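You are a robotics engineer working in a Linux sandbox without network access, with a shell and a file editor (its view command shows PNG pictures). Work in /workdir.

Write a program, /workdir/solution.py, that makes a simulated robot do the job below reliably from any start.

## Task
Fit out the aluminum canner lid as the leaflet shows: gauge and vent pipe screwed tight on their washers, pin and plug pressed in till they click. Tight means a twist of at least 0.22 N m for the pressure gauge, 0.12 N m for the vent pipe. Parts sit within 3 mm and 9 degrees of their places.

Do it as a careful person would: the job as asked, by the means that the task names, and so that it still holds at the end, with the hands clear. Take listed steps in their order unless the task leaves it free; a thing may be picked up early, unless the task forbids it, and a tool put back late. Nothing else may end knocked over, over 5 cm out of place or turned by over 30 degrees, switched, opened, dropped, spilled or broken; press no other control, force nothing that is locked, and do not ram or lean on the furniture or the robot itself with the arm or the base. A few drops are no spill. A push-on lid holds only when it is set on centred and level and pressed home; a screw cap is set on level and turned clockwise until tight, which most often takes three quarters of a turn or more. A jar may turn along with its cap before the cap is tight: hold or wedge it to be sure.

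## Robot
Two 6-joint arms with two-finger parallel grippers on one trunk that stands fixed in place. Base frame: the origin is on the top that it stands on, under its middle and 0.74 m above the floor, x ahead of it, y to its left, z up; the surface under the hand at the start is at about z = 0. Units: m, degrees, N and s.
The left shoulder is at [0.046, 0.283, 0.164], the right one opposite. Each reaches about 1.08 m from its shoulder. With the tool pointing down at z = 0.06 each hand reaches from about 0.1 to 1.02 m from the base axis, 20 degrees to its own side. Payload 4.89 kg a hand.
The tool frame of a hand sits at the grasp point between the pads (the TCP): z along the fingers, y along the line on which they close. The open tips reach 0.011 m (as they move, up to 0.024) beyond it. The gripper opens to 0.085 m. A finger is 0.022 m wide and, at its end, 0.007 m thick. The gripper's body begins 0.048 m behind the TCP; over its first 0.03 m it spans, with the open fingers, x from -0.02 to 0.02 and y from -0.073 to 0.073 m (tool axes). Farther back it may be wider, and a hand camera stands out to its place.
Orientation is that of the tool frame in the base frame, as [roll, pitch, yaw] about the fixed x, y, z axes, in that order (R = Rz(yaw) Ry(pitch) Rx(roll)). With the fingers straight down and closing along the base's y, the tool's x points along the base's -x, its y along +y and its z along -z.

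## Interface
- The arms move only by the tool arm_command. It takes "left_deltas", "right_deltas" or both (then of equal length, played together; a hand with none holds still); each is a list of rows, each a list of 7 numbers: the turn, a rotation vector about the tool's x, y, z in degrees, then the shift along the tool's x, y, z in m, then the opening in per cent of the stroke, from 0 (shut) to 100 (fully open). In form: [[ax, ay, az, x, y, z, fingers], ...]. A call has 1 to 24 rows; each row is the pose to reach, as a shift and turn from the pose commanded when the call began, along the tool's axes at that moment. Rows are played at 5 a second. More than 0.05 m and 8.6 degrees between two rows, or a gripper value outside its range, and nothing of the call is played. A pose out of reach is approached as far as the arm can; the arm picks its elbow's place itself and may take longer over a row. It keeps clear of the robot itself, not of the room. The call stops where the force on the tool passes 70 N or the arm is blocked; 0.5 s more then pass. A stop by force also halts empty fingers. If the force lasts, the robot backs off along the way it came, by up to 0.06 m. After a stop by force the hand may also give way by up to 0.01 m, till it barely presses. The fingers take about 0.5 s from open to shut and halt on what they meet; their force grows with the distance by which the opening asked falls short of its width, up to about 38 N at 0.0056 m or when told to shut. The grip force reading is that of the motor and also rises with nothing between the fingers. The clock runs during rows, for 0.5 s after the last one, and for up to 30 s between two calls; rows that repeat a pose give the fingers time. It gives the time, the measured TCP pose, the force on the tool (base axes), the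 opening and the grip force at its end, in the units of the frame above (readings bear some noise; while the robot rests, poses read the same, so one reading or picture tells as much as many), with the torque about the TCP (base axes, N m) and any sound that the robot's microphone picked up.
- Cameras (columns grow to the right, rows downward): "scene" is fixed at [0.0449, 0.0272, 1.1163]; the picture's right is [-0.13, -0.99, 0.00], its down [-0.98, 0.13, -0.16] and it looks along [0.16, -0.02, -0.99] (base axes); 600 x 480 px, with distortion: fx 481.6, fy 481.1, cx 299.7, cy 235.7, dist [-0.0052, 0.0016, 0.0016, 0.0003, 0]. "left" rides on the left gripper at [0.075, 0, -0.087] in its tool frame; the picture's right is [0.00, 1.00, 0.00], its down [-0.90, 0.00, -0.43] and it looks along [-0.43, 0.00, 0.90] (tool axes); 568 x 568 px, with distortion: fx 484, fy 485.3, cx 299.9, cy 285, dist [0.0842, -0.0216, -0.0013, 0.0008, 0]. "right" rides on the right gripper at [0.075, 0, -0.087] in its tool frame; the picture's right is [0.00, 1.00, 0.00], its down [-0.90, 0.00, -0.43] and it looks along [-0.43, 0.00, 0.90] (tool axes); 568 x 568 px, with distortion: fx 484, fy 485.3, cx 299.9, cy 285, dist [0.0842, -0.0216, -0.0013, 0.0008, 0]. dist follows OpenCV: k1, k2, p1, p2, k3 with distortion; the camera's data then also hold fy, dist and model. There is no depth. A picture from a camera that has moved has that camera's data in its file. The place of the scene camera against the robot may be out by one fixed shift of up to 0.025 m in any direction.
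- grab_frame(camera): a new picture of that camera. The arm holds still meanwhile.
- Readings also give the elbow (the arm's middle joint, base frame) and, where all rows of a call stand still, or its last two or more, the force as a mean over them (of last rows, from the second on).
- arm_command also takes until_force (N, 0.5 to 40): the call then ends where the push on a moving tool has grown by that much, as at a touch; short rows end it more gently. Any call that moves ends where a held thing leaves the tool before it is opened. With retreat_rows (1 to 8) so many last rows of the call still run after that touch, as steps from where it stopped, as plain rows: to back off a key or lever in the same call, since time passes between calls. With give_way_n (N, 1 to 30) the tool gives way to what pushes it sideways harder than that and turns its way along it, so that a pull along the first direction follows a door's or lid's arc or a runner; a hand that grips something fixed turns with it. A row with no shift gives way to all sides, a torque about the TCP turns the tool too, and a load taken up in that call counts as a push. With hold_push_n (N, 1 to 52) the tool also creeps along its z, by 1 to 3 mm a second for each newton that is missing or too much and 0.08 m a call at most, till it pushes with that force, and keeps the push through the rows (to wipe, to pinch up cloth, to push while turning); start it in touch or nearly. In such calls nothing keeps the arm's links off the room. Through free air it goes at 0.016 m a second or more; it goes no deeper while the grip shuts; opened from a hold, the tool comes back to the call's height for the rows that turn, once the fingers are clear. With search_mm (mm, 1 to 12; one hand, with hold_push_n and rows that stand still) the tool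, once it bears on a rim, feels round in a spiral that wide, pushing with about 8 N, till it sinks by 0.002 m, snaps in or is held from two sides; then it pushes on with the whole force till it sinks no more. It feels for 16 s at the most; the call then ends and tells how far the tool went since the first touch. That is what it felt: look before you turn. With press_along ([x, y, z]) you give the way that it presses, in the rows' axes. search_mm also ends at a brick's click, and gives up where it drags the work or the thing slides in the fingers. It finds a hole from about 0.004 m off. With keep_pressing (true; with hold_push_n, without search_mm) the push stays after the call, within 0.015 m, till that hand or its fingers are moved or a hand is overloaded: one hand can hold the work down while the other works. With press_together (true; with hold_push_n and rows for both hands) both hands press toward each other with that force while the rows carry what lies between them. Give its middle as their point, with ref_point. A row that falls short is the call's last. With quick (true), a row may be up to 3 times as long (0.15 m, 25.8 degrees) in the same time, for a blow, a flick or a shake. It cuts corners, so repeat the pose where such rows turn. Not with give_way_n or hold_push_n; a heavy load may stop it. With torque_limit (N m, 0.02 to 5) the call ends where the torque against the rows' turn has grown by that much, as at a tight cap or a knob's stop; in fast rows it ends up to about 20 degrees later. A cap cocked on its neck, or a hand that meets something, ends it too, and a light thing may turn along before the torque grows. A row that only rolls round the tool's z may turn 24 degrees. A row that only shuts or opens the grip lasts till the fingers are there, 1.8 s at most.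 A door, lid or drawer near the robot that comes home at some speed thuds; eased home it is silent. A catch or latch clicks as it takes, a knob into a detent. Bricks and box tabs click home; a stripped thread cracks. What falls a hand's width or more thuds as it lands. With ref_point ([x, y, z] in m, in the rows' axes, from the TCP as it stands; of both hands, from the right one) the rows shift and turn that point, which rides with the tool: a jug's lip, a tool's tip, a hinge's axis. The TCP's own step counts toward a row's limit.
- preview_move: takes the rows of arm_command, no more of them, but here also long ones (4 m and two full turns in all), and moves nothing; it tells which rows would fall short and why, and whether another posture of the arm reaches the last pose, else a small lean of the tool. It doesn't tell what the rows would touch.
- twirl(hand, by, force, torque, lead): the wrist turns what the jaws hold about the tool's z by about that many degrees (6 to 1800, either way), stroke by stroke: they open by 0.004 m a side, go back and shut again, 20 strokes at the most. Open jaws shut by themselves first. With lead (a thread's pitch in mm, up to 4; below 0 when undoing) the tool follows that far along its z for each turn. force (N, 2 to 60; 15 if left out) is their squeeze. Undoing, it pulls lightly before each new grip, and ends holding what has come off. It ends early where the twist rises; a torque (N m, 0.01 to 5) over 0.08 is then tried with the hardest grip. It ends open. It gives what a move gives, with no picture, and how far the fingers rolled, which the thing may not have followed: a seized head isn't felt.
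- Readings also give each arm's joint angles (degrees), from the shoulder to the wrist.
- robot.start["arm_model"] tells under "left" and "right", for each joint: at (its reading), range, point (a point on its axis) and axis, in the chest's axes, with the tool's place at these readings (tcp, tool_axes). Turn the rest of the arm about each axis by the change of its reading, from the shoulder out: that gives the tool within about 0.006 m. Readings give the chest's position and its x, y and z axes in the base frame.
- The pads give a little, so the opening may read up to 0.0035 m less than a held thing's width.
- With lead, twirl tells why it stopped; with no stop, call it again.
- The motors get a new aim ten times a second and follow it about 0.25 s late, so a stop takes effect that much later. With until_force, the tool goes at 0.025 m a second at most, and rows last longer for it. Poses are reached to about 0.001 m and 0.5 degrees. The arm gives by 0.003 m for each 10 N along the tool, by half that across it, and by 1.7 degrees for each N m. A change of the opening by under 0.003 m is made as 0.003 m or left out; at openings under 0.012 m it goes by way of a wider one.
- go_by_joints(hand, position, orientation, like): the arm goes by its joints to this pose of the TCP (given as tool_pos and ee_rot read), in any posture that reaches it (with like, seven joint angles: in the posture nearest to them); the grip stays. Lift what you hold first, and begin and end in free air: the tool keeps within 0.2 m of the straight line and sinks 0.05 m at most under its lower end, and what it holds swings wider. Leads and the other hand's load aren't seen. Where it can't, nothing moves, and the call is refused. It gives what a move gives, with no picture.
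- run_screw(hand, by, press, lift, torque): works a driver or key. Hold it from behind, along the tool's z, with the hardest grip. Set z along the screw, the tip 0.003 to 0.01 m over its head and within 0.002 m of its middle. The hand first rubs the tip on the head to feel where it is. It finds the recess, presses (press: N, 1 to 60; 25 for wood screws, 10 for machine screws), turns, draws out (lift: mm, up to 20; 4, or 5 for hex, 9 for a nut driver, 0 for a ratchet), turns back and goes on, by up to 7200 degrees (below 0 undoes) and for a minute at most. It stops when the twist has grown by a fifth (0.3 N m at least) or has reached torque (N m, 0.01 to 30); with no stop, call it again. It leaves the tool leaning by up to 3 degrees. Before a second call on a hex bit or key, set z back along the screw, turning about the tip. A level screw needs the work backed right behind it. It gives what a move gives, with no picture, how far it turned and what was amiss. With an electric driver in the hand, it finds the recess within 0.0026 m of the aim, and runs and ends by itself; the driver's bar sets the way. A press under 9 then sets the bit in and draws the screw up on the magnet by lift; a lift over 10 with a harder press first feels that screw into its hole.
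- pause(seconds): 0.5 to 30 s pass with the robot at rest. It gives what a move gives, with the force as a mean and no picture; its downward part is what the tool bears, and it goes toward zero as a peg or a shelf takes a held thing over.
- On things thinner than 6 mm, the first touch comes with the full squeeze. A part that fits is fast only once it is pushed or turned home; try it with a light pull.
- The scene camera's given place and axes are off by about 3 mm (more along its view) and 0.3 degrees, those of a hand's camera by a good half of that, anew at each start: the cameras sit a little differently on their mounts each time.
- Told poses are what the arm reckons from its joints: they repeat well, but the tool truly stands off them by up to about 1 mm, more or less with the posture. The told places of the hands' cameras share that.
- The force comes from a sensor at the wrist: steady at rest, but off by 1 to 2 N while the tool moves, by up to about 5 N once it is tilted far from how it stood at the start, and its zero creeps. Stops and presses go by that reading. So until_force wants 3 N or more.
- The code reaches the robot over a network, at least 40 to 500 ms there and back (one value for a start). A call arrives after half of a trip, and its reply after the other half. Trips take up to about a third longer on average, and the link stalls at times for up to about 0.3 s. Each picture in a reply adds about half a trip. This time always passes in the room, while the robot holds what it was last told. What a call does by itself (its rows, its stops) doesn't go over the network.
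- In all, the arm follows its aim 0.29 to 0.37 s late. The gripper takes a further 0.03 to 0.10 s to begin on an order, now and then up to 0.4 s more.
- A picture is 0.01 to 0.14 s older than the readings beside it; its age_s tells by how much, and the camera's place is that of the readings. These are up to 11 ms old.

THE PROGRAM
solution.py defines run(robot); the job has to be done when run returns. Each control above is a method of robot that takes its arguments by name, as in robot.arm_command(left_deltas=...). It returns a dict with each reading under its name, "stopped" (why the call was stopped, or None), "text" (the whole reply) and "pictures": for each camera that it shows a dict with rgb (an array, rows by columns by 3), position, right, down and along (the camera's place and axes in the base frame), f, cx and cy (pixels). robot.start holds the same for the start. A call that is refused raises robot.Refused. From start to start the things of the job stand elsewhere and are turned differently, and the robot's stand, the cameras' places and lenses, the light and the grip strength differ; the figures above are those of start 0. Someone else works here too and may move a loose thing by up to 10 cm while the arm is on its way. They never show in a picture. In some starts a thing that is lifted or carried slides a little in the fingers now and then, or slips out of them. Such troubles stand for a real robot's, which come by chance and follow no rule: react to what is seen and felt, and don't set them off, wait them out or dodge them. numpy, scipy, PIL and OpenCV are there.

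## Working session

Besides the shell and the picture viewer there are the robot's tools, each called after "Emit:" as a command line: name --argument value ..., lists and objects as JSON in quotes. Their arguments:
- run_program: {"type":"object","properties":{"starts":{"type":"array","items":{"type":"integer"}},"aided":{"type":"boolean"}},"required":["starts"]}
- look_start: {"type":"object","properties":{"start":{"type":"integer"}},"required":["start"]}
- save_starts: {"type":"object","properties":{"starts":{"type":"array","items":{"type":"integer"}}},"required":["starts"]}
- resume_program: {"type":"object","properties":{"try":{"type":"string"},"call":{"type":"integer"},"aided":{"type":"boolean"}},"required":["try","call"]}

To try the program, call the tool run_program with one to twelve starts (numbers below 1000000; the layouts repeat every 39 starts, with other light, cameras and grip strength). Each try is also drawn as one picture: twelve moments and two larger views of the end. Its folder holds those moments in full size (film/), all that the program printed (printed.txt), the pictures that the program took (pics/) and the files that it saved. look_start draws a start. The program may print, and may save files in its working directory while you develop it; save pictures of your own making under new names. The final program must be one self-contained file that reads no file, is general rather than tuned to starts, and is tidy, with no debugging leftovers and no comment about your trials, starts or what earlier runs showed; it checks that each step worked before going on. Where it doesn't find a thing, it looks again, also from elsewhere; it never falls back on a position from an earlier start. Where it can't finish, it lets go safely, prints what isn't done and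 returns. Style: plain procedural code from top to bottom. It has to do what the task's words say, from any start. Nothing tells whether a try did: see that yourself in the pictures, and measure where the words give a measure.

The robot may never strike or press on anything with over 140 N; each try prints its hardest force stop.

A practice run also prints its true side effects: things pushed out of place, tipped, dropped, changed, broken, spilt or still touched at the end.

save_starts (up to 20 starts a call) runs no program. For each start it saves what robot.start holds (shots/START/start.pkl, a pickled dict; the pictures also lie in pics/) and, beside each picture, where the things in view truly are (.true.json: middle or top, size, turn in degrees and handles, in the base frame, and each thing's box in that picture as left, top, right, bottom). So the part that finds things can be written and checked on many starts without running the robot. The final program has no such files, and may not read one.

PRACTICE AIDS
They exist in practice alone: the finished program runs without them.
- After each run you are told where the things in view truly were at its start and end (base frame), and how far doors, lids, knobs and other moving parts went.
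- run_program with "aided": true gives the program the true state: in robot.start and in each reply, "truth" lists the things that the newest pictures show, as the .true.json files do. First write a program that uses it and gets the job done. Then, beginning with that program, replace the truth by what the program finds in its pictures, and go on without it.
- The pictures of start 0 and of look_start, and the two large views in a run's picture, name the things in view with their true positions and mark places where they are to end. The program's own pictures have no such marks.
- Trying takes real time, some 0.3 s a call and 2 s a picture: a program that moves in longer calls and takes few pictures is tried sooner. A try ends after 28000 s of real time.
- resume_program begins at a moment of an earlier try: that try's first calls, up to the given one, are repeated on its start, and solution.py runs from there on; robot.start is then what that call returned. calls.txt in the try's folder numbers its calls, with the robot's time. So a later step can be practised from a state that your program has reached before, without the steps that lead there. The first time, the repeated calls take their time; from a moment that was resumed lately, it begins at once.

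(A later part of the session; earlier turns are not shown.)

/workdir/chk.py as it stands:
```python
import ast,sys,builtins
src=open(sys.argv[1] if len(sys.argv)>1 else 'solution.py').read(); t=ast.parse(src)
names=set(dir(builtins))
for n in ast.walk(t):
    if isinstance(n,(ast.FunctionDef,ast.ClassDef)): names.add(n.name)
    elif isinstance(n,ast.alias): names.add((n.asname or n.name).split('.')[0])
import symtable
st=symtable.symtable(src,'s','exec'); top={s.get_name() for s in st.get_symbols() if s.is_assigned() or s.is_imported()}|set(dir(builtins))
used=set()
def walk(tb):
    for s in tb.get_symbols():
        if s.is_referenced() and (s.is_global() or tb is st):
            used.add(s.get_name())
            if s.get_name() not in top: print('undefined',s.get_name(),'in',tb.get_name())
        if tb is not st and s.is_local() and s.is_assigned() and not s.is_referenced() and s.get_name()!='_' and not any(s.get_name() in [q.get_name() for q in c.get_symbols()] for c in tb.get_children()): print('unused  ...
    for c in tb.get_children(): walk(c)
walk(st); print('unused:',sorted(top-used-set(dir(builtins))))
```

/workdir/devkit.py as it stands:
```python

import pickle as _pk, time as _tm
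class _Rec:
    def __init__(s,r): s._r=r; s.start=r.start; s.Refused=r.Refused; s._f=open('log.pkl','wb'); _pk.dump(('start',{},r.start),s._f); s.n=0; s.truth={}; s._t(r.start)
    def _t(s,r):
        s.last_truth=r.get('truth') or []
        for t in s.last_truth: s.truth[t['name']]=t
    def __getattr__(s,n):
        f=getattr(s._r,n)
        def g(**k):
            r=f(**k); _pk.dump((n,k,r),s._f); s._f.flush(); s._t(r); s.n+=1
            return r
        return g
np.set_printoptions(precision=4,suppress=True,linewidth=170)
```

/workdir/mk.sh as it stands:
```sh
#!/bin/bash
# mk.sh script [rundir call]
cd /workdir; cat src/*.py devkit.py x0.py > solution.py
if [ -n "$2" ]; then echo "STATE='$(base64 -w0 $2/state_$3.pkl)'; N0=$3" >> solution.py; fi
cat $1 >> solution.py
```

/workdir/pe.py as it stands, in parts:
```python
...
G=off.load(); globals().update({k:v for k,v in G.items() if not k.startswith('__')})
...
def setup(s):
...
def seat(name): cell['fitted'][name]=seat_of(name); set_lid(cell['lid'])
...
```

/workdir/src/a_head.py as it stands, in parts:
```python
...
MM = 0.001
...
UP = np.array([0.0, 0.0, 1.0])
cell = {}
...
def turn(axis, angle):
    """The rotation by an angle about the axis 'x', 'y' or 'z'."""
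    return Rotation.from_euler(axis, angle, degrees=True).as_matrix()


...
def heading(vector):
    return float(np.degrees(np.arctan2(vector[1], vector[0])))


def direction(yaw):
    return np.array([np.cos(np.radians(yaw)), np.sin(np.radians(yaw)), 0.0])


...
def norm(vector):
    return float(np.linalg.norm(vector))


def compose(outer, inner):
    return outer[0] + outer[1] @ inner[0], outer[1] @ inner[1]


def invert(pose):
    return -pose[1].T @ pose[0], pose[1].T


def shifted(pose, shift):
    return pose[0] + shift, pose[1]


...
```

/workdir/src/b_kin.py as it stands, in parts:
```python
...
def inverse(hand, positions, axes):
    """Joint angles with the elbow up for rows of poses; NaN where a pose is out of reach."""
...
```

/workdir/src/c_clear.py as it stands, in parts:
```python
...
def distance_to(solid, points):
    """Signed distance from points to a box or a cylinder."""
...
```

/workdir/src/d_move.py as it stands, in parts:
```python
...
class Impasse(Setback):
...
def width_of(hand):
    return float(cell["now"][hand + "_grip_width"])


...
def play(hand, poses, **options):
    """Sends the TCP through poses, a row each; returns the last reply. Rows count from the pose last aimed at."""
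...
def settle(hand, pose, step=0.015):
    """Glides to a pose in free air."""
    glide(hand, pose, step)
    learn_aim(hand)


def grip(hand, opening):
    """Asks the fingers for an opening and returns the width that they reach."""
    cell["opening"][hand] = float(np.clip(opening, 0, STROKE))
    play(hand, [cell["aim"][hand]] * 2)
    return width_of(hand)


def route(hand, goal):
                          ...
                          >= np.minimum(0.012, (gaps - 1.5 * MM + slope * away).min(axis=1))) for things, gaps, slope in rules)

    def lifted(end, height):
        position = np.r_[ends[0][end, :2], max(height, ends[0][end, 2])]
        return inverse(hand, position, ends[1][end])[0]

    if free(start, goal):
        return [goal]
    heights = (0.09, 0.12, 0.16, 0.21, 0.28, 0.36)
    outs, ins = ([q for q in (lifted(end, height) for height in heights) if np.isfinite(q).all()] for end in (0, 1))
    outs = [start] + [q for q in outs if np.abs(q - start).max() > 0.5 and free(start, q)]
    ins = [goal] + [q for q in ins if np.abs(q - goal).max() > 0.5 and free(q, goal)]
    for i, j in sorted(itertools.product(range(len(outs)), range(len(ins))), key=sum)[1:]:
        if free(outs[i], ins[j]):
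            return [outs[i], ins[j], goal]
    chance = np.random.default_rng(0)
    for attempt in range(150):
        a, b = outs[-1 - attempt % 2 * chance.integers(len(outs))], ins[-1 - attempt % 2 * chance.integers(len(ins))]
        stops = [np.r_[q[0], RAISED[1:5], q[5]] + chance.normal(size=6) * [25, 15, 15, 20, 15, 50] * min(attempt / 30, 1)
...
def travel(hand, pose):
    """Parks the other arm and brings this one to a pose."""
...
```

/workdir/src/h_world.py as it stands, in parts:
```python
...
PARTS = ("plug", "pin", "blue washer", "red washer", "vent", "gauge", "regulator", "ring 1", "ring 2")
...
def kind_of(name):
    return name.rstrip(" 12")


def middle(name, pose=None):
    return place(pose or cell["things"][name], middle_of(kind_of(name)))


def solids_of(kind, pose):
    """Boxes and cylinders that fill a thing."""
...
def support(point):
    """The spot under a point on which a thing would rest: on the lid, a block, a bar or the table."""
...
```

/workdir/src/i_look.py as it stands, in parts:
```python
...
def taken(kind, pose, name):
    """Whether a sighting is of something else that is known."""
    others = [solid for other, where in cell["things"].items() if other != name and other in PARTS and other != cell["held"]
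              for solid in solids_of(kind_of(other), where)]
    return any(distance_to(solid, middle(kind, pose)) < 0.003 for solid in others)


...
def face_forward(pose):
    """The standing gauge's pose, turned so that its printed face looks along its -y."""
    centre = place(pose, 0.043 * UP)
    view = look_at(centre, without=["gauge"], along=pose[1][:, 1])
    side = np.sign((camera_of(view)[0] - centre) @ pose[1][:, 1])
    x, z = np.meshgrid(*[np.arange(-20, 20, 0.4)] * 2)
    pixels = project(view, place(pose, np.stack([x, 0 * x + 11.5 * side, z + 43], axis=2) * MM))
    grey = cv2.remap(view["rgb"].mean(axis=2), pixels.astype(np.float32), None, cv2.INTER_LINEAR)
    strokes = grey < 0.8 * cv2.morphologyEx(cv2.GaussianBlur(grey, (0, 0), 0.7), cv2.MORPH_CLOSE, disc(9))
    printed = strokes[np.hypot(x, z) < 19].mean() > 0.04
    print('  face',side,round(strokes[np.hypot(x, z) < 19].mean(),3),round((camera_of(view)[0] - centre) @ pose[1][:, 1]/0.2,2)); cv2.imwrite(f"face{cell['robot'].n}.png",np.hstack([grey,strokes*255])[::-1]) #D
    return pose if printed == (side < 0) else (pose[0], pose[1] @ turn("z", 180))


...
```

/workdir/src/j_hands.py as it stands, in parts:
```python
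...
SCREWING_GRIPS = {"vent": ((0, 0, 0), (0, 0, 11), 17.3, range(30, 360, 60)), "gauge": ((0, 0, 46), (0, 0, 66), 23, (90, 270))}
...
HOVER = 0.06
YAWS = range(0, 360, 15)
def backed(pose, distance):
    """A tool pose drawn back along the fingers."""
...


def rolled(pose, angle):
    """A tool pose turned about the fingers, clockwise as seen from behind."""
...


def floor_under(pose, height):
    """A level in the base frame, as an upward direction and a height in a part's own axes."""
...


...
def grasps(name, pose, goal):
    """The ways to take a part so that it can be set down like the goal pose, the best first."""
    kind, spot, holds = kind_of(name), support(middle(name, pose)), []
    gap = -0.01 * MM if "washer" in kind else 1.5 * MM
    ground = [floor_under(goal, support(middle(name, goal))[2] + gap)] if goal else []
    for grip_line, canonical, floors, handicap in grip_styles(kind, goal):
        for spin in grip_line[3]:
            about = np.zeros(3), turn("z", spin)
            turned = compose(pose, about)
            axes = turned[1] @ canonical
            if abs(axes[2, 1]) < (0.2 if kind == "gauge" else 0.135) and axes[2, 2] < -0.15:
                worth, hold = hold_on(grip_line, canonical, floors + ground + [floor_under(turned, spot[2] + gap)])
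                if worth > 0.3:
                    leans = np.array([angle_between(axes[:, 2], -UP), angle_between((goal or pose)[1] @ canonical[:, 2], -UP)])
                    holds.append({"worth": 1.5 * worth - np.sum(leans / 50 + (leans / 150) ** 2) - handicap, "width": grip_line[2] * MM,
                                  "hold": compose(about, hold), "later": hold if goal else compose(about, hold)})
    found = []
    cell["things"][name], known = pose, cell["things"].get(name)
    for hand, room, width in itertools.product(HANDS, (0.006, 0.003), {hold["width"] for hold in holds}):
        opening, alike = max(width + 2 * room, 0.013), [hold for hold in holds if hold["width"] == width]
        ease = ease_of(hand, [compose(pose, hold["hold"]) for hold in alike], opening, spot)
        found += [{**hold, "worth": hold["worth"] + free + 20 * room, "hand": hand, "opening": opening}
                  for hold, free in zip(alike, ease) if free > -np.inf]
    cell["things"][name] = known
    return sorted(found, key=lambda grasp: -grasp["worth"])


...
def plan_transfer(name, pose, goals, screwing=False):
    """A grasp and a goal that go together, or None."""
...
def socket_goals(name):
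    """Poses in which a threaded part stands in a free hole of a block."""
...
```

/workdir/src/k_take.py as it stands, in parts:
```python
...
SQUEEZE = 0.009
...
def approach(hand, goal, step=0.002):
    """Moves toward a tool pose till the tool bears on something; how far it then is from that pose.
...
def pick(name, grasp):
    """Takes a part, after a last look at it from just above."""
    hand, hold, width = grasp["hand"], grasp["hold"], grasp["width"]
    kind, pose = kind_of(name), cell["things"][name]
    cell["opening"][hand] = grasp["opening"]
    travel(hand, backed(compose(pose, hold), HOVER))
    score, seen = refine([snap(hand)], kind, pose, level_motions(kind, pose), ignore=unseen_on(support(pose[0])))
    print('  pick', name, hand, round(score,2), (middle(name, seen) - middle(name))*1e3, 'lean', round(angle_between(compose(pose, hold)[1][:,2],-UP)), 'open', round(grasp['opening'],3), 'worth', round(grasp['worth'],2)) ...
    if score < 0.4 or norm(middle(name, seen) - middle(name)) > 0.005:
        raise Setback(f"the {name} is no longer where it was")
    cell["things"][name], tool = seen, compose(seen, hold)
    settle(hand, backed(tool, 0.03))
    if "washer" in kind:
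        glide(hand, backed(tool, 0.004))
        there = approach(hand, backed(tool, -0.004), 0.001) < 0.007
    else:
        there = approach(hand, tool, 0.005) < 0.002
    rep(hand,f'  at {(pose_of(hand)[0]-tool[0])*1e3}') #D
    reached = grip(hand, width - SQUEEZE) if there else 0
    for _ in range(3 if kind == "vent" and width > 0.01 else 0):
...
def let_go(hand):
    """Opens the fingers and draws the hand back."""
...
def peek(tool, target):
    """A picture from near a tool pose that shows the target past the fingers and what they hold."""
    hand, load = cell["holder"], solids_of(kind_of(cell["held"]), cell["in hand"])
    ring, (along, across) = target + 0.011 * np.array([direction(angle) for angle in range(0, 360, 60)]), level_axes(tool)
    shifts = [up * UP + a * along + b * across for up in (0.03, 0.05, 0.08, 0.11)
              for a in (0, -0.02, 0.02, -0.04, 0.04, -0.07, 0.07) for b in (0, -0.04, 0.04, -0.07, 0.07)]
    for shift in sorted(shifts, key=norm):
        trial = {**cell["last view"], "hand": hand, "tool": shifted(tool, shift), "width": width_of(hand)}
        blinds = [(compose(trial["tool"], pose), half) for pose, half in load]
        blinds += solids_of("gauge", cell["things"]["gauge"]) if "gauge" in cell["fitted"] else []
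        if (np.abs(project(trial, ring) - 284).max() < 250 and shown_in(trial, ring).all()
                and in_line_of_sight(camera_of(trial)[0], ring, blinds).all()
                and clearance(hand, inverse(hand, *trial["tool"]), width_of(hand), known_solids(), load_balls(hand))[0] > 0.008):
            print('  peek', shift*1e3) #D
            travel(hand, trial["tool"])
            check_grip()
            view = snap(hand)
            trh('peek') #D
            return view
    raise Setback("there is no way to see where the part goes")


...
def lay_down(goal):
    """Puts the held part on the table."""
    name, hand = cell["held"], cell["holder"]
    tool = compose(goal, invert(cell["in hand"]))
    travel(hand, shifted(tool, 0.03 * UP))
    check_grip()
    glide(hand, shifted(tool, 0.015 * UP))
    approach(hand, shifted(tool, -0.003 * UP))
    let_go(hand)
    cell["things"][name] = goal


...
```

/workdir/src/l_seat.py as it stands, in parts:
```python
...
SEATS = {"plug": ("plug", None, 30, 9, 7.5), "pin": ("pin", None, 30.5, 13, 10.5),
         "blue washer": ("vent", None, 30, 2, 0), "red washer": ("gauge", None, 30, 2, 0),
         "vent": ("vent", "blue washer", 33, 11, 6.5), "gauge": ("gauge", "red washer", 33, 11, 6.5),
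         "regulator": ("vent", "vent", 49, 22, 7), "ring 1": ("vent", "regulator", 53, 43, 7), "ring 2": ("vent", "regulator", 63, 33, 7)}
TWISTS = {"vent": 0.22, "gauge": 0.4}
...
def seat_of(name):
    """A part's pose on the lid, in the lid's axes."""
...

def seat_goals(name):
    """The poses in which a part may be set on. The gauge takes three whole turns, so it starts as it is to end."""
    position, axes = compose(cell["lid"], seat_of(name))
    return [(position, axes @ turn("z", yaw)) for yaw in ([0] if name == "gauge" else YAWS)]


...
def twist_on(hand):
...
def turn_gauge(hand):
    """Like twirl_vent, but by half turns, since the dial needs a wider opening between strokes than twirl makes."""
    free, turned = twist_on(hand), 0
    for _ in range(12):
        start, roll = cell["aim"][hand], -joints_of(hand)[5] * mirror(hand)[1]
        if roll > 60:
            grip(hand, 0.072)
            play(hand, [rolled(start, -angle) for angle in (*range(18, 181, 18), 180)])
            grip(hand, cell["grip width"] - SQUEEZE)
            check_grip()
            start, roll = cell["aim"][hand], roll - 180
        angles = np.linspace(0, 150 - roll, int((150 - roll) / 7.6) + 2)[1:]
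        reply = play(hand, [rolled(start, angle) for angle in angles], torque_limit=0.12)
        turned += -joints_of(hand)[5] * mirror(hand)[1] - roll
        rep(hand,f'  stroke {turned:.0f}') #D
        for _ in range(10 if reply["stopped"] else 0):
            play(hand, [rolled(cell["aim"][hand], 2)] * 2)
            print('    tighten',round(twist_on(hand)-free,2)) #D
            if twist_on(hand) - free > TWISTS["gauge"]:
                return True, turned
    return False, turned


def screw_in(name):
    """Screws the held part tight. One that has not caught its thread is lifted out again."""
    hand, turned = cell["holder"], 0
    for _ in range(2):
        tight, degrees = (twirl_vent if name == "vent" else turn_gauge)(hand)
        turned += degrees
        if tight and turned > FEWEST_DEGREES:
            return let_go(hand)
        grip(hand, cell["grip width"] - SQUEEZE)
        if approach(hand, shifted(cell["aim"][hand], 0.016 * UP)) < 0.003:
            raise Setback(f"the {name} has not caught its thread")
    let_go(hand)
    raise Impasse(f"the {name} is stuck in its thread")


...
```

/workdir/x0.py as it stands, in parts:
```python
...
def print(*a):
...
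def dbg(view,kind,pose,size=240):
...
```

```bash
cd /workdir && cat > st2.py <<'E'
import glob,re,sys,numpy as np,collections
S=collections.defaultdict(list)
vec=lambda l:np.array(re.search(r'\[([^\]]*)\]',l).group(1).split(),float)
for f in sorted(sum((glob.glob(f'runs/{r}*/dbg.txt') for r in sys.argv[1:]),[])):
    L=open(f).read().split('\n'); ins=None
    for i,l in enumerate(L):
        if l.startswith('  inspect') and 'true-belief' in L[i+1]: ins=vec(L[i+1])
        if l.startswith('  pick') and 'true-belief' in L[i+1] and ins is not None:
            k=l.split()[1]+('_up' if 'tilt 0 ' in L[i+1] else ''); e=vec(L[i+1])
            if np.abs(e).max()<6: S[k].append([np.hypot(*ins[:2]),np.hypot(*e[:2]),np.hypot(*(ins+e)[:2])/2])
for k,v in sorted(S.items()): print(k,len(v),'rms inspect,last,mean',np.sqrt(np.mean(np.square(v),0)).round(2),'max',np.max(v,0).round(1))
E
python3 st2.py 029 031
```

```text
blue_up 15 rms inspect,last,mean [0.59 0.69 0.6 ] max [0.9 1.1 0.9]
gauge 15 rms inspect,last,mean [1.08 1.62 1.27] max [1.9 2.4 2.2]
gauge_up 8 rms inspect,last,mean [1.09 1.92 1.26] max [1.6 2.7 1.9]
pin 23 rms inspect,last,mean [0.5  0.47 0.44] max [1.3 0.9 0.9]
plug 6 rms inspect,last,mean [0.55 0.83 0.56] max [0.9 1.3 0.9]
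plug_up 14 rms inspect,last,mean [0.68 0.69 0.67] max [1.1 1.  1. ]
red_up 14 rms inspect,last,mean [0.66 0.69 0.63] max [1.2 0.9 1.1]
regulator_up 9 rms inspect,last,mean [0.78 1.13 0.91] max [1.1 2.5 1.7]
ring_up 12 rms inspect,last,mean [0.75 0.76 0.73] max [1.5 1.5 1.5]
vent 21 rms inspect,last,mean [0.59 0.96 0.62] max [1.1 2.1 1.1]
vent_up 10 rms inspect,last,mean [0.51 0.89 0.57] max [0.9 1.7 1.1]
```

```bash
cd /workdir && python3 - <<'E'
def sub(p,*pairs):
    s=open(p).read()
    for a,b in zip(pairs[::2],pairs[1::2]):
        assert s.count(a)==1,(p,a,s.count(a)); s=s.replace(a,b)
    open(p,'w').write(s)
open('ed.py','w').write('''def sub(p,*pairs):
    s=open(p).read()
    for a,b in zip(pairs[::2],pairs[1::2]):
        assert s.count(a)==1,(p,a,s.count(a)); s=s.replace(a,b)
    open(p,'w').write(s)
''')
sub('src/k_take.py',
'''    if score < 0.4 or norm''','''    if score < 0.25 or norm''',
'''    cell["things"][name], tool = seen, compose(seen, hold)
''','',
'''    cell["opening"][hand] = grasp["opening"]
    travel(hand, backed(compose(pose, hold), HOVER))''','''    tool, cell["opening"][hand] = compose(pose, hold), grasp["opening"]
    travel(hand, backed(tool, HOVER))''',
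'''    for shift in sorted(shifts, key=norm):
        trial = {**cell["last view"], "hand": hand, "tool": shifted(tool, shift), "width": width_of(hand)}
''','''    for shift, tip in sorted(itertools.product(shifts, (0, -20, -40)), key=lambda entry: norm(entry[0]) - entry[1] / 600):
        trial = {**cell["last view"], "hand": hand, "tool": (tool[0] + shift, tool[1] @ turn("y", tip)), "width": width_of(hand)}
''',
"print('  peek', shift*1e3)","print('  peek', shift*1e3, tip)",
'''    """Puts the held part on the table."""''','''    """Lets the held part go just above the table."""''',
'''    approach(hand, shifted(tool, -0.003 * UP))
    let_go(hand)
    cell["things"][name] = goal''','''    approach(hand, shifted(tool, 0.003 * UP))
    let_go(hand)
    cell["things"][name] = goal''')
sub('src/j_hands.py',
'''    ground = [floor_under(goal, support(middle(name, goal))[2] + gap)] if goal else []
''','''    ground = support(middle(name, goal))[2] if goal else None
    # On the table a part is let go a little early, so there the tips may reach farther down it.
    ground = [floor_under(goal, ground + gap if ground else -MM)] if goal else []
''')
sub('src/i_look.py',
'''    others = [solid for other, where in cell["things"].items() if other != name and other in PARTS and other != cell["held"]
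              for solid in solids_of(kind_of(other), where)]
    return any(distance_to(solid, middle(kind, pose)) < 0.003 for solid in others)''',
'''    others, point = [other for other in cell["things"] if other in PARTS and other not in (name, cell["held"])], middle(kind, pose)
    return any(norm((middle(other) - point)[:2]) < 0.016 or distance_to(solid, point) < 0.003
               for other in others for solid in solids_of(kind_of(other), cell["things"][other]))''')
sub('src/d_move.py',
'''    def lifted(end, height):
        position = np.r_[ends[0][end, :2], max(height, ends[0][end, 2])]
        return inverse(hand, position, ends[1][end])[0]
''','''    def lifted(end, height, outward):
        position = np.r_[ends[0][end, :2], max(height, ends[0][end, 2])]
        return inverse(hand, position + outward * direction(heading(position - cell["base"][hand])), ends[1][end])[0]
''',
'''    heights = (0.09, 0.12, 0.16, 0.21, 0.28, 0.36)
    outs, ins = ([q for q in (lifted(end, height) for height in heights) if np.isfinite(q).all()] for end in (0, 1))
''','''    lifts = (0.09, 0), (0.12, 0), (0.16, 0), (0.16, 0.08), (0.21, 0), (0.28, 0.12), (0.28, 0), (0.36, 0)
    outs, ins = ([q for q in (lifted(end, *lift) for lift in lifts) if np.isfinite(q).all()] for end in (0, 1))
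''')
sub('src/l_seat.py',
'''    """The poses in which a part may be set on. The gauge takes three whole turns, so it starts as it is to end."""
    position, axes = compose(cell["lid"], seat_of(name))
    return [(position, axes @ turn("z", yaw)) for yaw in ([0] if name == "gauge" else YAWS)]''',
'''    """The poses in which a part may be set on. The gauge takes just over three turns, and is to end facing the vent."""
    position, axes = compose(cell["lid"], seat_of(name))
    return [(position, axes @ turn("z", yaw)) for yaw in ([6] if name == "gauge" else YAWS)]''',
'''int((150 - roll) / 7.6) + 2)''','''int((150 - roll) / (7.6 if turned < 800 else 3.8)) + 2)''',
'''        for _ in range(10 if reply["stopped"] else 0):
            play(hand, [rolled(cell["aim"][hand], 2)] * 2)
            print('    tighten',round(twist_on(hand)-free,2)) #D
            if twist_on(hand) - free > TWISTS["gauge"]:
                return True, turned
''','''        for step in range(10 if reply["stopped"] else 0):
            play(hand, [rolled(cell["aim"][hand], 2)] * 2)
            print('    tighten',round(twist_on(hand)-free,2)) #D
            if twist_on(hand) - free > TWISTS["gauge"] - 0.01 * step:
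                return True, turned
''',
'''def screw_in(name):
    """Screws the held part tight. One that has not caught its thread is lifted out again."""
    hand, turned = cell["holder"], 0
''','''def screw_in(name, tool):
    """Grips the part anew over the middle of its hole and screws it tight. One that has not caught is lifted out again."""
    hand, turned = cell["holder"], 0
    grip(hand, cell["grip width"] + 0.01)
    settle(hand, (np.r_[tool[0][:2], cell["aim"][hand][0][2]], tool[1]))
    grip(hand, cell["grip width"] - SQUEEZE)
''',
"        screw_in(name)\n","        screw_in(name, tool)\n")
E
cat > t23.py <<'E'
from pe import *
import time
def fake_travel(h,p): raise KeyboardInterrupt
G['travel']=fake_travel
for s in map(int,sys.argv[1:]):
  setup(s)
  for name in PARTS:
    if name in cell['things'] and cell['holes']:
      pose=cell['things'][name]
      for goals,scr in ([(socket_goals(name),False),(seat_goals(name),True)] if name in SCREWING_GRIPS else [(seat_goals(name),False)]):
        if scr: pose=socket_goals(name)[3]
        p=plan_transfer(name,pose,goals,scr)
        if not p: continue
        grasp,goal=p; hand=grasp['hand']
        cell.update({'held':name,'holder':hand,'in hand':invert(grasp['later'])}); cell['now']=dict(cell['now']); cell['now'][hand+'_grip_width']=grasp['width']
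        under,depth=SEATS[name][1],SEATS[name][3]; t=time.time()
        mark=goal[0] if goal[0][2]<0.02 else np.r_[goal[0][:2], {"vent": 0.04, "regulator": 0.09}.get(under, 0.0295)]
        out=[]; G['print']=lambda *a: out.append(a)
        try: peek(shifted(compose(goal,grasp['later']),max(depth - 11, 0) * MM * UP),mark)
        except KeyboardInterrupt:
            if out[0][2] or norm(out[0][1])>80: print(s,name,scr,out[0][1:],round(time.time()-t,1))
        except Setback: print(s,name,scr,'FAIL')
        cell['held']=None
    seat(name)
E
(python3 t23.py $(seq 0 19) > /tmp/a.txt & python3 t23.py $(seq 20 38) > /tmp/b.txt; wait); cat /tmp/a.txt /tmp/b.txt | cut -c1-80
```

```text
1 vent False (array([ 77.97, -20.52,  30.  ]), 0) 0.4
2 vent False (array([ 77.97, -20.52,  30.  ]), 0) 0.4
2 gauge False (array([-10.35, -38.64,  80.  ]), 0) 0.6
4 vent False (array([ 34.64, -20.  ,  30.  ]), -20) 0.3
4 gauge False (array([ -0., -40.,  80.]), 0) 0.6
6 vent False (array([ 21.21, -77.78,  30.  ]), 0) 0.4
6 gauge False (array([-10.35, -38.64,  80.  ]), 0) 0.5
7 vent False (array([ 77.97, -20.52,  30.  ]), 0) 0.4
8 vent False (array([77.97, 20.52, 30.  ]), 0) 0.4
8 gauge False (array([-19.32,   5.18,  80.  ]), 0) 0.4
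9 gauge False (array([ 0.36, 80.62, 30.  ]), 0) 0.3
10 gauge False (array([ 40., -40.,  80.]), 0) 0.5
11 vent False (array([56.57, -0.  , 30.  ]), -20) 0.7
12 gauge False (array([ 40., -40.,  80.]), 0) 0.5
13 gauge False (array([37.32, 24.64, 80.  ]), 0) 0.5
19 vent False (array([ 34.64, -20.  ,  30.  ]), -20) 0.4
19 gauge False (array([40.62, 69.64, 30.  ]), -20) 0.8
21 vent False (array([70., 40., 30.]), 0) 0.4
22 vent False (array([ 28.28, -48.99,  30.  ]), -20) 0.7
23 pin False (array([-27.28, -29.25,  30.  ]), -20) 0.3
24 vent False (array([77.97, 20.52, 30.  ]), 0) 0.4
25 vent False (array([ 77.97, -20.52,  30.  ]), 0) 0.4
26 vent False (array([70., 40., 30.]), 0) 0.4
26 gauge False (array([ 40., -40.,  80.]), 0) 0.5
27 vent False (array([57.26, 56.75, 30.  ]), 0) 0.4
28 vent False (array([ 21.21, -77.78,  30.  ]), 0) 0.4
29 gauge False (array([ 54.64, -14.64,  80.  ]), 0) 0.5
32 vent False (array([ 40., -40.,  30.]), -20) 0.7
34 vent False (array([ 34.64, -20.  ,  30.  ]), -20) 0.4
35 gauge False (array([-10.35, -38.64,  80.  ]), 0) 0.6
36 vent False (array([ 21.21, -77.78,  30.  ]), 0) 0.4
36 gauge False (array([40., 40., 80.]), 0) 0.5
38 gauge False (array([-19.32,   5.18,  80.  ]), 0) 0.4
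```

```bash
cd /workdir && sed -i 's/np.hstack(\[grey,strokes\*255\])\[::-1\]/np.uint8(np.hstack([grey,strokes*255]))[::-1]/' src/i_look.py && ./mk.sh x1.py && python3 chk.py 2>&1 | grep -i undefined | head
```

```text
undefined STATE in dev_state
undefined N0 in dev_state
undefined _T0 in dev_step
```

Emit:
run_program --starts '[2,3,5,8,9,12,13,16,32,23,15,18]' --aided true

```text
start 2: the program ran to its end; ended at 1208 s after 493 calls; force stops 0; side effects: none; picture: runs/032_start2/film.png
truly, at the start (base frame, m): aluminum lid middle [0.284, 0.02, 0.016], turned -91.0 degrees; red washer middle [0.364, -0.291, 0.028], turned -86.0 degrees; blue washer middle [0.312, -0.294, 0.028], turned -86.0 degrees; weight regulator middle [0.427, -0.19, 0.024], turned 97.0 degrees; weight ring middle [0.235, 0.339, 0.005], turned 26.0 degrees; weight ring middle [0.308, 0.333, 0.005], turned 167.0 degrees; lock pin middle [0.174, 0.394, 0.009], turned -103.0 degrees; safety plug middle [0.174, -0.185, 0.01], turned 45.0 degrees; leaflet middle [0.583, -0.021, 0.133], turned -93.0 degrees; washer block middle [0.312, -0.294, 0.013], turned -86.0 degrees
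truly, at the end (base frame, m): aluminum lid middle [0.283, 0.019, 0.016], turned -91.0 degrees; red washer middle [0.325, 0.018, 0.032], turned -118.0 degrees; blue washer middle [0.234, 0.019, 0.031], turned -118.0 degrees; weight regulator middle [0.427, -0.19, 0.024], turned 97.0 degrees; pressure gauge middle [0.531, 0.296, 0.012], turned -5.0 degrees; vent pipe middle [0.235, 0.02, 0.046], turned -117.0 degrees; lock pin middle [0.279, 0.093, 0.03], turned -43.0 degrees; safety plug middle [0.278, -0.055, 0.031], turned 60.0 degrees

start 3: the program ran to its end; ended at 1016 s after 446 calls; force stops 0; side effects: none; picture: runs/032_start3/film.png
truly, at the start (base frame, m): aluminum lid middle [0.246, 0.035, 0.016], turned 173.0 degrees; red washer middle [0.261, -0.223, 0.028], turned -80.0 degrees; blue washer middle [0.21, -0.233, 0.028], turned -80.0 degrees; weight regulator middle [0.419, -0.162, 0.024], turned -17.0 degrees; weight ring middle [0.241, 0.37, 0.005], turned -79.0 degrees; weight ring middle [0.452, 0.252, 0.005], turned 1.0 degrees; pressure gauge middle [0.354, 0.306, 0.012], turned 108.0 degrees; vent pipe middle [0.435, 0.414, 0.009], turned 114.0 degrees; lock pin middle [0.243, 0.311, 0.009], turned -136.0 degrees; safety plug middle [0.379, -0.264, 0.01], turned 103.0 degrees; leaflet middle [0.611, 0.078, 0.133], turned -84.0 degrees; fitting block middle [0.29, 0.25, 0.009], turned -90.0 degrees; washer block middle [0.21, -0.233, 0.013], turned -80.0 degrees
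truly, at the end (base frame, m): aluminum lid middle [0.244, 0.034, 0.016], turned 173.0 degrees; weight ring middle [0.251, 0.081, 0.068], turned -86.0 degrees; safety plug middle [0.171, 0.047, 0.032], turned 111.0 degrees

start 5: the program ran to its end; ended at 414 s after 126 calls; force stops 0; side effects: none; picture: runs/032_start5/film.png
truly, at the start (base frame, m): aluminum lid middle [0.257, -0.032, 0.016], turned 180.0 degrees; red washer middle [0.526, -0.243, 0.028], turned -64.0 degrees; blue washer middle [0.479, -0.265, 0.028], turned -64.0 degrees; weight regulator middle [0.163, -0.383, 0.024], turned 15.0 degrees; weight ring middle [0.372, 0.376, 0.005], turned 42.0 degrees; weight ring middle [0.266, 0.385, 0.005], turned -125.0 degrees; pressure gauge middle [0.312, 0.164, 0.012], turned -120.0 degrees; vent pipe middle [0.484, 0.321, 0.009], turned 64.0 degrees; lock pin middle [0.154, 0.161, 0.009], turned 169.0 degrees; safety plug middle [0.445, -0.207, 0.01], turned 105.0 degrees; leaflet middle [0.678, 0.079, 0.133], turned -81.0 degrees; washer block middle [0.479, -0.265, 0.013], turned -64.0 degrees; fitting block middle [0.34, 0.25, 0.009], turned -90.0 degrees
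truly, at the end (base frame, m): aluminum lid middle [0.257, -0.032, 0.016], turned 180.0 degrees; red washer middle [0.526, -0.243, 0.028], turned -64.0 degrees; blue washer middle [0.479, -0.265, 0.028], turned -64.0 degrees; weight regulator middle [0.163, -0.383, 0.024], turned 15.0 degrees; weight ring middle [0.372, 0.376, 0.005], turned 42.0 degrees; weight ring middle [0.266, 0.385, 0.005], turned -125.0 degrees; pressure gauge middle [0.312, 0.164, 0.012], turned -120.0 degrees; vent pipe middle [0.484, 0.321, 0.009], turned 64.0 degrees; lock pin middle [0.154, 0.161, 0.009], turned 169.0 degrees; safety plug middle [0.424, -0.443, 0.009], turned 173.0 degrees

start 8: the program ran to its end; ended at 1021 s after 425 calls; force stops 0; side effects: none; picture: runs/032_start8/film.png
truly, at the start (base frame, m): aluminum lid middle [0.249, -0.059, 0.016], turned -87.0 degrees; red washer middle [0.289, -0.311, 0.028], turned -90.0 degrees; blue washer middle [0.237, -0.311, 0.028], turned -90.0 degrees; weight regulator middle [0.431, -0.328, 0.024], turned 179.0 degrees; weight ring middle [0.439, 0.357, 0.005], turned -138.0 degrees; pressure gauge middle [0.509, 0.259, 0.012], turned 22.0 degrees; vent pipe middle [0.429, 0.021, 0.009], turned 161.0 degrees; lock pin middle [0.503, -0.009, 0.009], turned -140.0 degrees; safety plug middle [0.432, -0.156, 0.01], turned 144.0 degrees; leaflet middle [0.633, -0.184, 0.133], turned -90.0 degrees; fitting block middle [0.34, 0.2, 0.009], turned -90.0 degrees; washer block middle [0.237, -0.311, 0.013], turned -90.0 degrees
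truly, at the end (base frame, m): aluminum lid middle [0.247, -0.06, 0.016], turned -87.0 degrees; red washer middle [0.288, -0.057, 0.031], turned -114.0 degrees; blue washer middle [0.198, -0.062, 0.031], turned -129.0 degrees; weight regulator middle [0.199, -0.062, 0.072], turned -178.0 degrees; weight ring middle [0.199, -0.062, 0.058], turned 165.0 degrees; weight ring middle [0.2, -0.062, 0.068], turned -43.0 degrees; pressure gauge middle [0.288, -0.057, 0.063], turned -85.0 degrees; lock pin middle [0.239, 0.014, 0.03], turned 18.0 degrees; safety plug middle [0.247, -0.134, 0.031], turned 133.0 degrees

start 9: the program ran to its end; ended at 387 s after 165 calls; force stops 0; side effects: none; picture: runs/032_start9/film.png
truly, at the start (base frame, m): aluminum lid middle [0.233, -0.094, 0.016], turned 0.0 degrees; red washer middle [0.336, -0.351, 0.028], turned -96.0 degrees; blue washer middle [0.284, -0.345, 0.028], turned -96.0 degrees; weight regulator middle [0.292, -0.464, 0.024], turned -85.0 degrees; weight ring middle [0.166, 0.315, 0.005], turned 0.0 degrees; weight ring middle [0.224, 0.24, 0.005], turned 150.0 degrees; pressure gauge middle [0.311, 0.087, 0.012], turned 105.0 degrees; lock pin middle [0.314, 0.345, 0.009], turned -29.0 degrees; safety plug middle [0.258, -0.264, 0.01], turned -123.0 degrees; leaflet middle [0.593, 0.039, 0.133], turned -108.0 degrees; washer block middle [0.284, -0.345, 0.013], turned -96.0 degrees
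truly, at the end (base frame, m): aluminum lid middle [0.233, -0.094, 0.016], turned 0.0 degrees; red washer middle [0.336, -0.351, 0.028], turned -96.0 degrees; blue washer middle [0.284, -0.345, 0.028], turned -96.0 degrees; weight regulator middle [0.292, -0.464, 0.024], turned -85.0 degrees; weight ring middle [0.166, 0.315, 0.005], turned 0.0 degrees; weight ring middle [0.224, 0.24, 0.005], turned 150.0 degrees; pressure gauge middle [0.311, 0.087, 0.012], turned 105.0 degrees; lock pin middle [0.299, 0.349, 0.009], turned 151.0 degrees; safety plug middle [0.307, -0.098, 0.031], turned -103.0 degrees

start 12: the program ran to its end; ended at 1132 s after 429 calls; force stops 0; side effects: none; picture: runs/032_start12/film.png
truly, at the start (base frame, m): aluminum lid middle [0.278, 0.006, 0.016], turned -2.0 degrees; red washer middle [0.442, -0.201, 0.028], turned -80.0 degrees; blue washer middle [0.39, -0.21, 0.028], turned -80.0 degrees; weight regulator middle [0.248, -0.318, 0.024], turned -144.0 degrees; weight ring middle [0.289, 0.217, 0.005], turned 79.0 degrees; weight ring middle [0.398, 0.449, 0.005], turned -36.0 degrees; pressure gauge middle [0.595, 0.274, 0.012], turned -148.0 degrees; vent pipe middle [0.23, 0.449, 0.009], turned -119.0 degrees; lock pin middle [0.221, 0.203, 0.009], turned 173.0 degrees; safety plug middle [0.206, -0.212, 0.01], turned -156.0 degrees; leaflet middle [0.669, -0.025, 0.133], turned -93.0 degrees; washer block middle [0.39, -0.21, 0.013], turned -80.0 degrees; fitting block middle [0.34, 0.3, 0.009], turned -90.0 degrees
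truly, at the end (base frame, m): aluminum lid middle [0.277, 0.005, 0.016], turned -2.0 degrees; weight regulator middle [0.275, -0.042, 0.072], turned -131.0 degrees; weight ring middle [0.275, -0.043, 0.058], turned 60.0 degrees; weight ring middle [0.276, -0.043, 0.068], turned -113.0 degrees; pressure gauge middle [0.278, 0.047, 0.063], turned 2.0 degrees; lock pin middle [0.203, 0.004, 0.031], turned -123.0 degrees; safety plug middle [0.351, -0.001, 0.031], turned -143.0 degrees

start 13: the program ran to its end; ended at 998 s after 419 calls; force stops 0; side effects: none; picture: runs/032_start13/film.png
truly, at the start (base frame, m): aluminum lid middle [0.324, -0.086, 0.016], turned -84.0 degrees; red washer middle [0.371, -0.312, 0.028], turned -90.0 degrees; blue washer middle [0.319, -0.313, 0.028], turned -90.0 degrees; weight regulator middle [0.281, -0.461, 0.024], turned -33.0 degrees; weight ring middle [0.357, 0.34, 0.005], turned 89.0 degrees; pressure gauge middle [0.118, 0.259, 0.012], turned -27.0 degrees; vent pipe middle [0.105, 0.011, 0.009], turned -4.0 degrees; lock pin middle [0.193, 0.261, 0.009], turned -22.0 degrees; leaflet middle [0.627, -0.002, 0.133], turned -90.0 degrees; fitting block middle [0.29, 0.15, 0.009], turned -90.0 degrees; washer block middle [0.319, -0.313, 0.013], turned -90.0 degrees
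truly, at the end (base frame, m): aluminum lid middle [0.323, -0.086, 0.016], turned -84.0 degrees; red washer middle [0.365, -0.081, 0.032], turned -111.0 degrees; weight ring middle [0.357, 0.34, 0.005], turned 89.0 degrees; weight ring middle [0.329, 0.278, 0.005], turned 116.0 degrees; pressure gauge middle [0.485, 0.276, 0.012], turned -28.0 degrees; vent pipe middle [0.275, -0.091, 0.046], turned -92.0 degrees; safety plug middle [0.327, -0.16, 0.031], turned -150.0 degrees

start 16: the program ran to its end; ended at 1047 s after 423 calls; force stops 0; side effects: none; picture: runs/032_start16/film.png
truly, at the start (base frame, m): aluminum lid middle [0.302, 0.049, 0.016], turned -81.0 degrees; red washer middle [0.24, -0.221, 0.028], turned -91.0 degrees; blue washer middle [0.188, -0.22, 0.028], turned -91.0 degrees; weight regulator middle [0.288, -0.3, 0.024], turned -82.0 degrees; weight ring middle [0.257, 0.396, 0.005], turned 161.0 degrees; weight ring middle [0.065, 0.275, 0.005], turned -88.0 degrees; pressure gauge middle [0.412, 0.296, 0.012], turned -62.0 degrees; vent pipe middle [0.049, 0.113, 0.009], turned 19.0 degrees; lock pin middle [0.34, 0.379, 0.009], turned 52.0 degrees; safety plug middle [0.083, 0.049, 0.01], turned -31.0 degrees; leaflet middle [0.595, 0.081, 0.133], turned -85.0 degrees; washer block middle [0.188, -0.22, 0.013], turned -91.0 degrees
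truly, at the end (base frame, m): aluminum lid middle [0.301, 0.049, 0.016], turned -81.0 degrees; weight regulator middle [0.253, 0.042, 0.072], turned -71.0 degrees; weight ring middle [0.257, 0.396, 0.005], turned 161.0 degrees; weight ring middle [0.065, 0.275, 0.005], turned -88.0 degrees; pressure gauge middle [0.342, 0.055, 0.063], turned -76.0 degrees; lock pin middle [0.285, 0.121, 0.03], turned 49.0 degrees; safety plug middle [0.309, -0.025, 0.031], turned -66.0 degrees

start 32: the program ran to its end; ended at 990 s after 388 calls; force stops 0; side effects: none; picture: runs/032_start32/film.png
truly, at the start (base frame, m): aluminum lid middle [0.329, -0.167, 0.016], turned -171.0 degrees; red washer middle [0.472, -0.405, 0.028], turned -96.0 degrees; blue washer middle [0.42, -0.4, 0.028], turned -96.0 degrees; weight regulator middle [0.375, -0.482, 0.024], turned -56.0 degrees; weight ring middle [0.161, 0.2, 0.005], turned 134.0 degrees; weight ring middle [0.444, 0.267, 0.005], turned -132.0 degrees; pressure gauge middle [0.465, 0.2, 0.041], turned 175.0 degrees; vent pipe middle [0.212, 0.09, 0.009], turned -83.0 degrees; lock pin middle [0.2, 0.033, 0.009], turned 113.0 degrees; safety plug middle [0.542, -0.411, 0.01], turned -113.0 degrees; leaflet middle [0.663, -0.194, 0.133], turned -85.0 degrees; fitting block middle [0.34, 0.1, 0.009], turned -90.0 degrees; washer block middle [0.42, -0.4, 0.013], turned -96.0 degrees
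truly, at the end (base frame, m): aluminum lid middle [0.328, -0.167, 0.016], turned -171.0 degrees; red washer middle [0.334, -0.209, 0.031], turned -63.0 degrees; blue washer middle [0.321, -0.12, 0.031], turned -48.0 degrees; weight regulator middle [0.321, -0.119, 0.072], turned -13.0 degrees; weight ring middle [0.32, -0.12, 0.058], turned 82.0 degrees; weight ring middle [0.32, -0.12, 0.068], turned 175.0 degrees; pressure gauge middle [0.334, -0.208, 0.063], turned -166.0 degrees; vent pipe middle [0.321, -0.12, 0.046], turned -57.0 degrees; lock pin middle [0.401, -0.152, 0.03], turned 54.0 degrees; safety plug middle [0.254, -0.174, 0.031], turned -10.0 degrees

start 23: the program ran to its end; ended at 519 s after 205 calls; force stops 0; side effects: none; picture: runs/032_start23/film.png
truly, at the start (base frame, m): aluminum lid middle [0.289, -0.041, 0.016], turned 2.0 degrees; red washer middle [0.373, -0.238, 0.028], turned -75.0 degrees; blue washer middle [0.323, -0.251, 0.028], turned -75.0 degrees; weight ring middle [0.043, 0.224, 0.005], turned -118.0 degrees; pressure gauge middle [0.389, 0.167, 0.012], turned 12.0 degrees; vent pipe middle [0.25, 0.302, 0.009], turned 46.0 degrees; lock pin middle [0.324, 0.4, 0.009], turned 168.0 degrees; safety plug middle [0.11, -0.271, 0.01], turned -89.0 degrees; leaflet middle [0.663, -0.123, 0.133], turned -90.0 degrees
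truly, at the end (base frame, m): aluminum lid middle [0.289, -0.041, 0.016], turned 2.0 degrees; red washer middle [0.554, -0.071, 0.002], turned -162.0 degrees; blue washer middle [0.291, -0.089, 0.032], turned -129.0 degrees; weight regulator middle [0.028, -0.293, 0.024], turned 133.0 degrees; weight ring middle [0.178, 0.367, 0.005], turned 139.0 degrees; weight ring middle [0.043, 0.224, 0.005], turned -118.0 degrees; pressure gauge middle [0.389, 0.167, 0.012], turned 12.0 degrees; vent pipe middle [0.25, 0.302, 0.009], turned 46.0 degrees; lock pin middle [0.216, -0.048, 0.03], turned -136.0 degrees; safety plug middle [0.364, -0.042, 0.032], turned -73.0 degrees

start 15: the program ran to its end; ended at 1019 s after 412 calls; force stops 0; side effects: none; picture: runs/032_start15/film.png
truly, at the start (base frame, m): aluminum lid middle [0.387, 0.082, 0.016], turned -92.0 degrees; red washer middle [0.335, -0.159, 0.028], turned -59.0 degrees; blue washer middle [0.291, -0.186, 0.028], turned -59.0 degrees; weight regulator middle [0.512, -0.144, 0.024], turned -74.0 degrees; weight ring middle [0.18, 0.35, 0.005], turned 71.0 degrees; weight ring middle [0.315, 0.51, 0.005], turned -36.0 degrees; pressure gauge middle [0.434, 0.408, 0.012], turned -53.0 degrees; lock pin middle [0.195, 0.237, 0.009], turned 96.0 degrees; safety plug middle [0.191, 0.002, 0.01], turned 162.0 degrees; leaflet middle [0.678, -0.08, 0.133], turned -97.0 degrees; washer block middle [0.291, -0.186, 0.013], turned -59.0 degrees; fitting block middle [0.34, 0.3, 0.009], turned -90.0 degrees
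truly, at the end (base frame, m): aluminum lid middle [0.385, 0.082, 0.016], turned -91.0 degrees; red washer middle [0.427, 0.081, 0.031], turned -97.0 degrees; weight regulator middle [0.338, 0.084, 0.072], turned -45.0 degrees; weight ring middle [0.338, 0.084, 0.058], turned 9.0 degrees; weight ring middle [0.337, 0.084, 0.068], turned -112.0 degrees; pressure gauge middle [0.426, 0.081, 0.063], turned -92.0 degrees; lock pin middle [0.383, 0.156, 0.03], turned 26.0 degrees; safety plug middle [0.379, 0.008, 0.031], turned 145.0 degrees

start 18: the program ran to its end; ended at 1001 s after 420 calls; force stops 0; side effects: none; picture: runs/032_start18/film.png
truly, at the start (base frame, m): aluminum lid middle [0.38, -0.046, 0.016], turned -93.0 degrees; red washer middle [0.472, -0.318, 0.028], turned -93.0 degrees; blue washer middle [0.42, -0.315, 0.028], turned -93.0 degrees; weight regulator middle [0.155, -0.046, 0.024], turned -124.0 degrees; weight ring middle [0.544, 0.223, 0.005], turned -158.0 degrees; weight ring middle [0.414, 0.295, 0.005], turned 12.0 degrees; pressure gauge middle [0.212, 0.386, 0.012], turned -84.0 degrees; vent pipe middle [0.25, 0.309, 0.009], turned 148.0 degrees; lock pin middle [0.312, 0.287, 0.009], turned -85.0 degrees; safety plug middle [0.151, -0.177, 0.01], turned 178.0 degrees; leaflet middle [0.686, -0.047, 0.133], turned -95.0 degrees; washer block middle [0.42, -0.315, 0.013], turned -93.0 degrees; fitting block middle [0.34, 0.2, 0.009], turned -90.0 degrees
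truly, at the end (base frame, m): aluminum lid middle [0.379, -0.047, 0.016], turned -92.0 degrees; red washer middle [0.421, -0.048, 0.031], turned -62.0 degrees; weight regulator middle [0.331, -0.045, 0.072], turned -112.0 degrees; weight ring middle [0.33, -0.045, 0.068], turned 169.0 degrees; weight ring middle [0.33, -0.045, 0.058], turned -35.0 degrees; pressure gauge middle [0.42, -0.048, 0.063], turned -88.0 degrees; lock pin middle [0.377, 0.027, 0.03], turned 101.0 degrees; safety plug middle [0.372, -0.121, 0.032], turned -153.0 degrees
```

```bash
cd /workdir && cat > sum.sh <<'E'
#!/bin/bash
for d in runs/$1_*; do echo "## ${d#runs/} $(grep -E 'SEATED gauge' $d/dbg.txt | sed 's/.*tilt/tilt/') $(grep -c 'fitted out' $d/dbg.txt)"; grep -E "Setback|Skipped|Not done" $d/dbg.txt | cut -c1-150; done; python3 stops.py $1 | cut -c1-190
E
chmod +x sum.sh; ./sum.sh 032
```

```text
## 032_start12 tilt 0 0 yaw 2.0 -2 1
## 032_start13  0
Setback with the gauge: the gauge does not go in.
Setback with the gauge: the gauge does not go in.
Setback with the gauge: the gauge has slipped out of the fingers.
Not done: gauge, regulator, ring 1, ring 2.
## 032_start15 tilt 0 0 yaw -92.0 -92 1
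## 032_start16 tilt 0 0 yaw -76.0 -81 0
Setback with the ring 1: the fingers missed the ring 1.
Setback with the ring 1: the fingers missed the ring 1.
Setback with the ring 1: the fingers missed the ring 1.
Not done: ring 1, ring 2.
## 032_start18 tilt 0 0 yaw -88.0 -93 1
## 032_start2  0
Setback with the vent: the fingers missed the vent.
Setback with the gauge: the gauge does not go in.
Setback with the gauge: the gauge has slipped out of the fingers.
Setback with the gauge: the gauge does not go in.
Not done: gauge, regulator, ring 1, ring 2.
## 032_start23  0
Setback with the red washer: the red washer has slipped out of the fingers.
Setback with the red washer: the red washer cannot be reached.
Setback with the red washer: the red washer cannot be reached.
Not done: red washer, vent, gauge, regulator, ring 1, ring 2.
## 032_start3 tilt 0 0 yaw 177.0 173 1
Setback with the vent: the vent has slipped out of the fingers.
Setback with the gauge: the gauge has slipped out of the fingers.
Setback with the ring 1: the fingers missed the ring 1.
## 032_start32 tilt 0 0 yaw -166.0 -172 1
## 032_start5  0
Setback with the plug: the plug is no longer where it was.
Setback with the plug: the plug is no longer where it was.
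Setback with the plug: the plug is no longer where it was.
Not done: plug, pin, blue washer, red washer, vent, gauge, regulator, ring 1, ring 2.
## 032_start8 tilt 0 0 yaw -85.0 -87 1
## 032_start9  0
Setback with the pin: no free way for the right arm.
Setback with the pin: no free way for the right arm.
Setback with the pin: no free way for the right arm.
Not done: pin, blue washer, red washer, vent, gauge, regulator, ring 1, ring 2.
032_start13 414 arm_c right 7 979.9 [475.7 259.2  63.6] [179.5, 40.2, -115.6] w 45.1  stopped in row 5 (right hand): the held thing left the tool; the commanded pose is now the measured one
032_start16 391 arm_c right 6 966.6 [ 65.4 275.   44. ] [-179.9, 10.0, -135.1] w 52.5  
032_start16 404 arm_c right 7 996.7 [ 64.7 274.6  41.3] [179.7, 9.9, -135.2] w 52.5  
032_start16 417 arm_c right 6 1026.9 [ 64.8 275.3  38.1] [-179.9, 10.0, -134.8] w 52.5  
032_start2 398 arm_c right 12 1000.0 [335.5  89.7 163.1] [-179.8, 0.1, -79.2] w 14.1  stopped in row 8 (right hand): the held thing left the tool; the commanded pose is now the measured one
032_start23 169 arm_c left 12 404.1 [ 351.2 -128.2  103.8] [-179.7, -0.2, 155.9] w 16.8  stopped in row 6 (left hand): the held thing left the tool; the commanded pose is now the measured on
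032_start3 185 arm_c left 7 356.4 [457.7 425.   65.3] [-180.0, -39.5, -155.1] w 0.0  stopped in row 5 (left hand): the held thing left the tool; the commanded pose is now the measured one
032_start3 278 arm_c right 7 643.8 [337.8 249.7 134.5] [-179.7, -0.3, -60.5] w 13.7  stopped in row 7 (right hand): the held thing left the tool; the commanded pose is now the measured one
```

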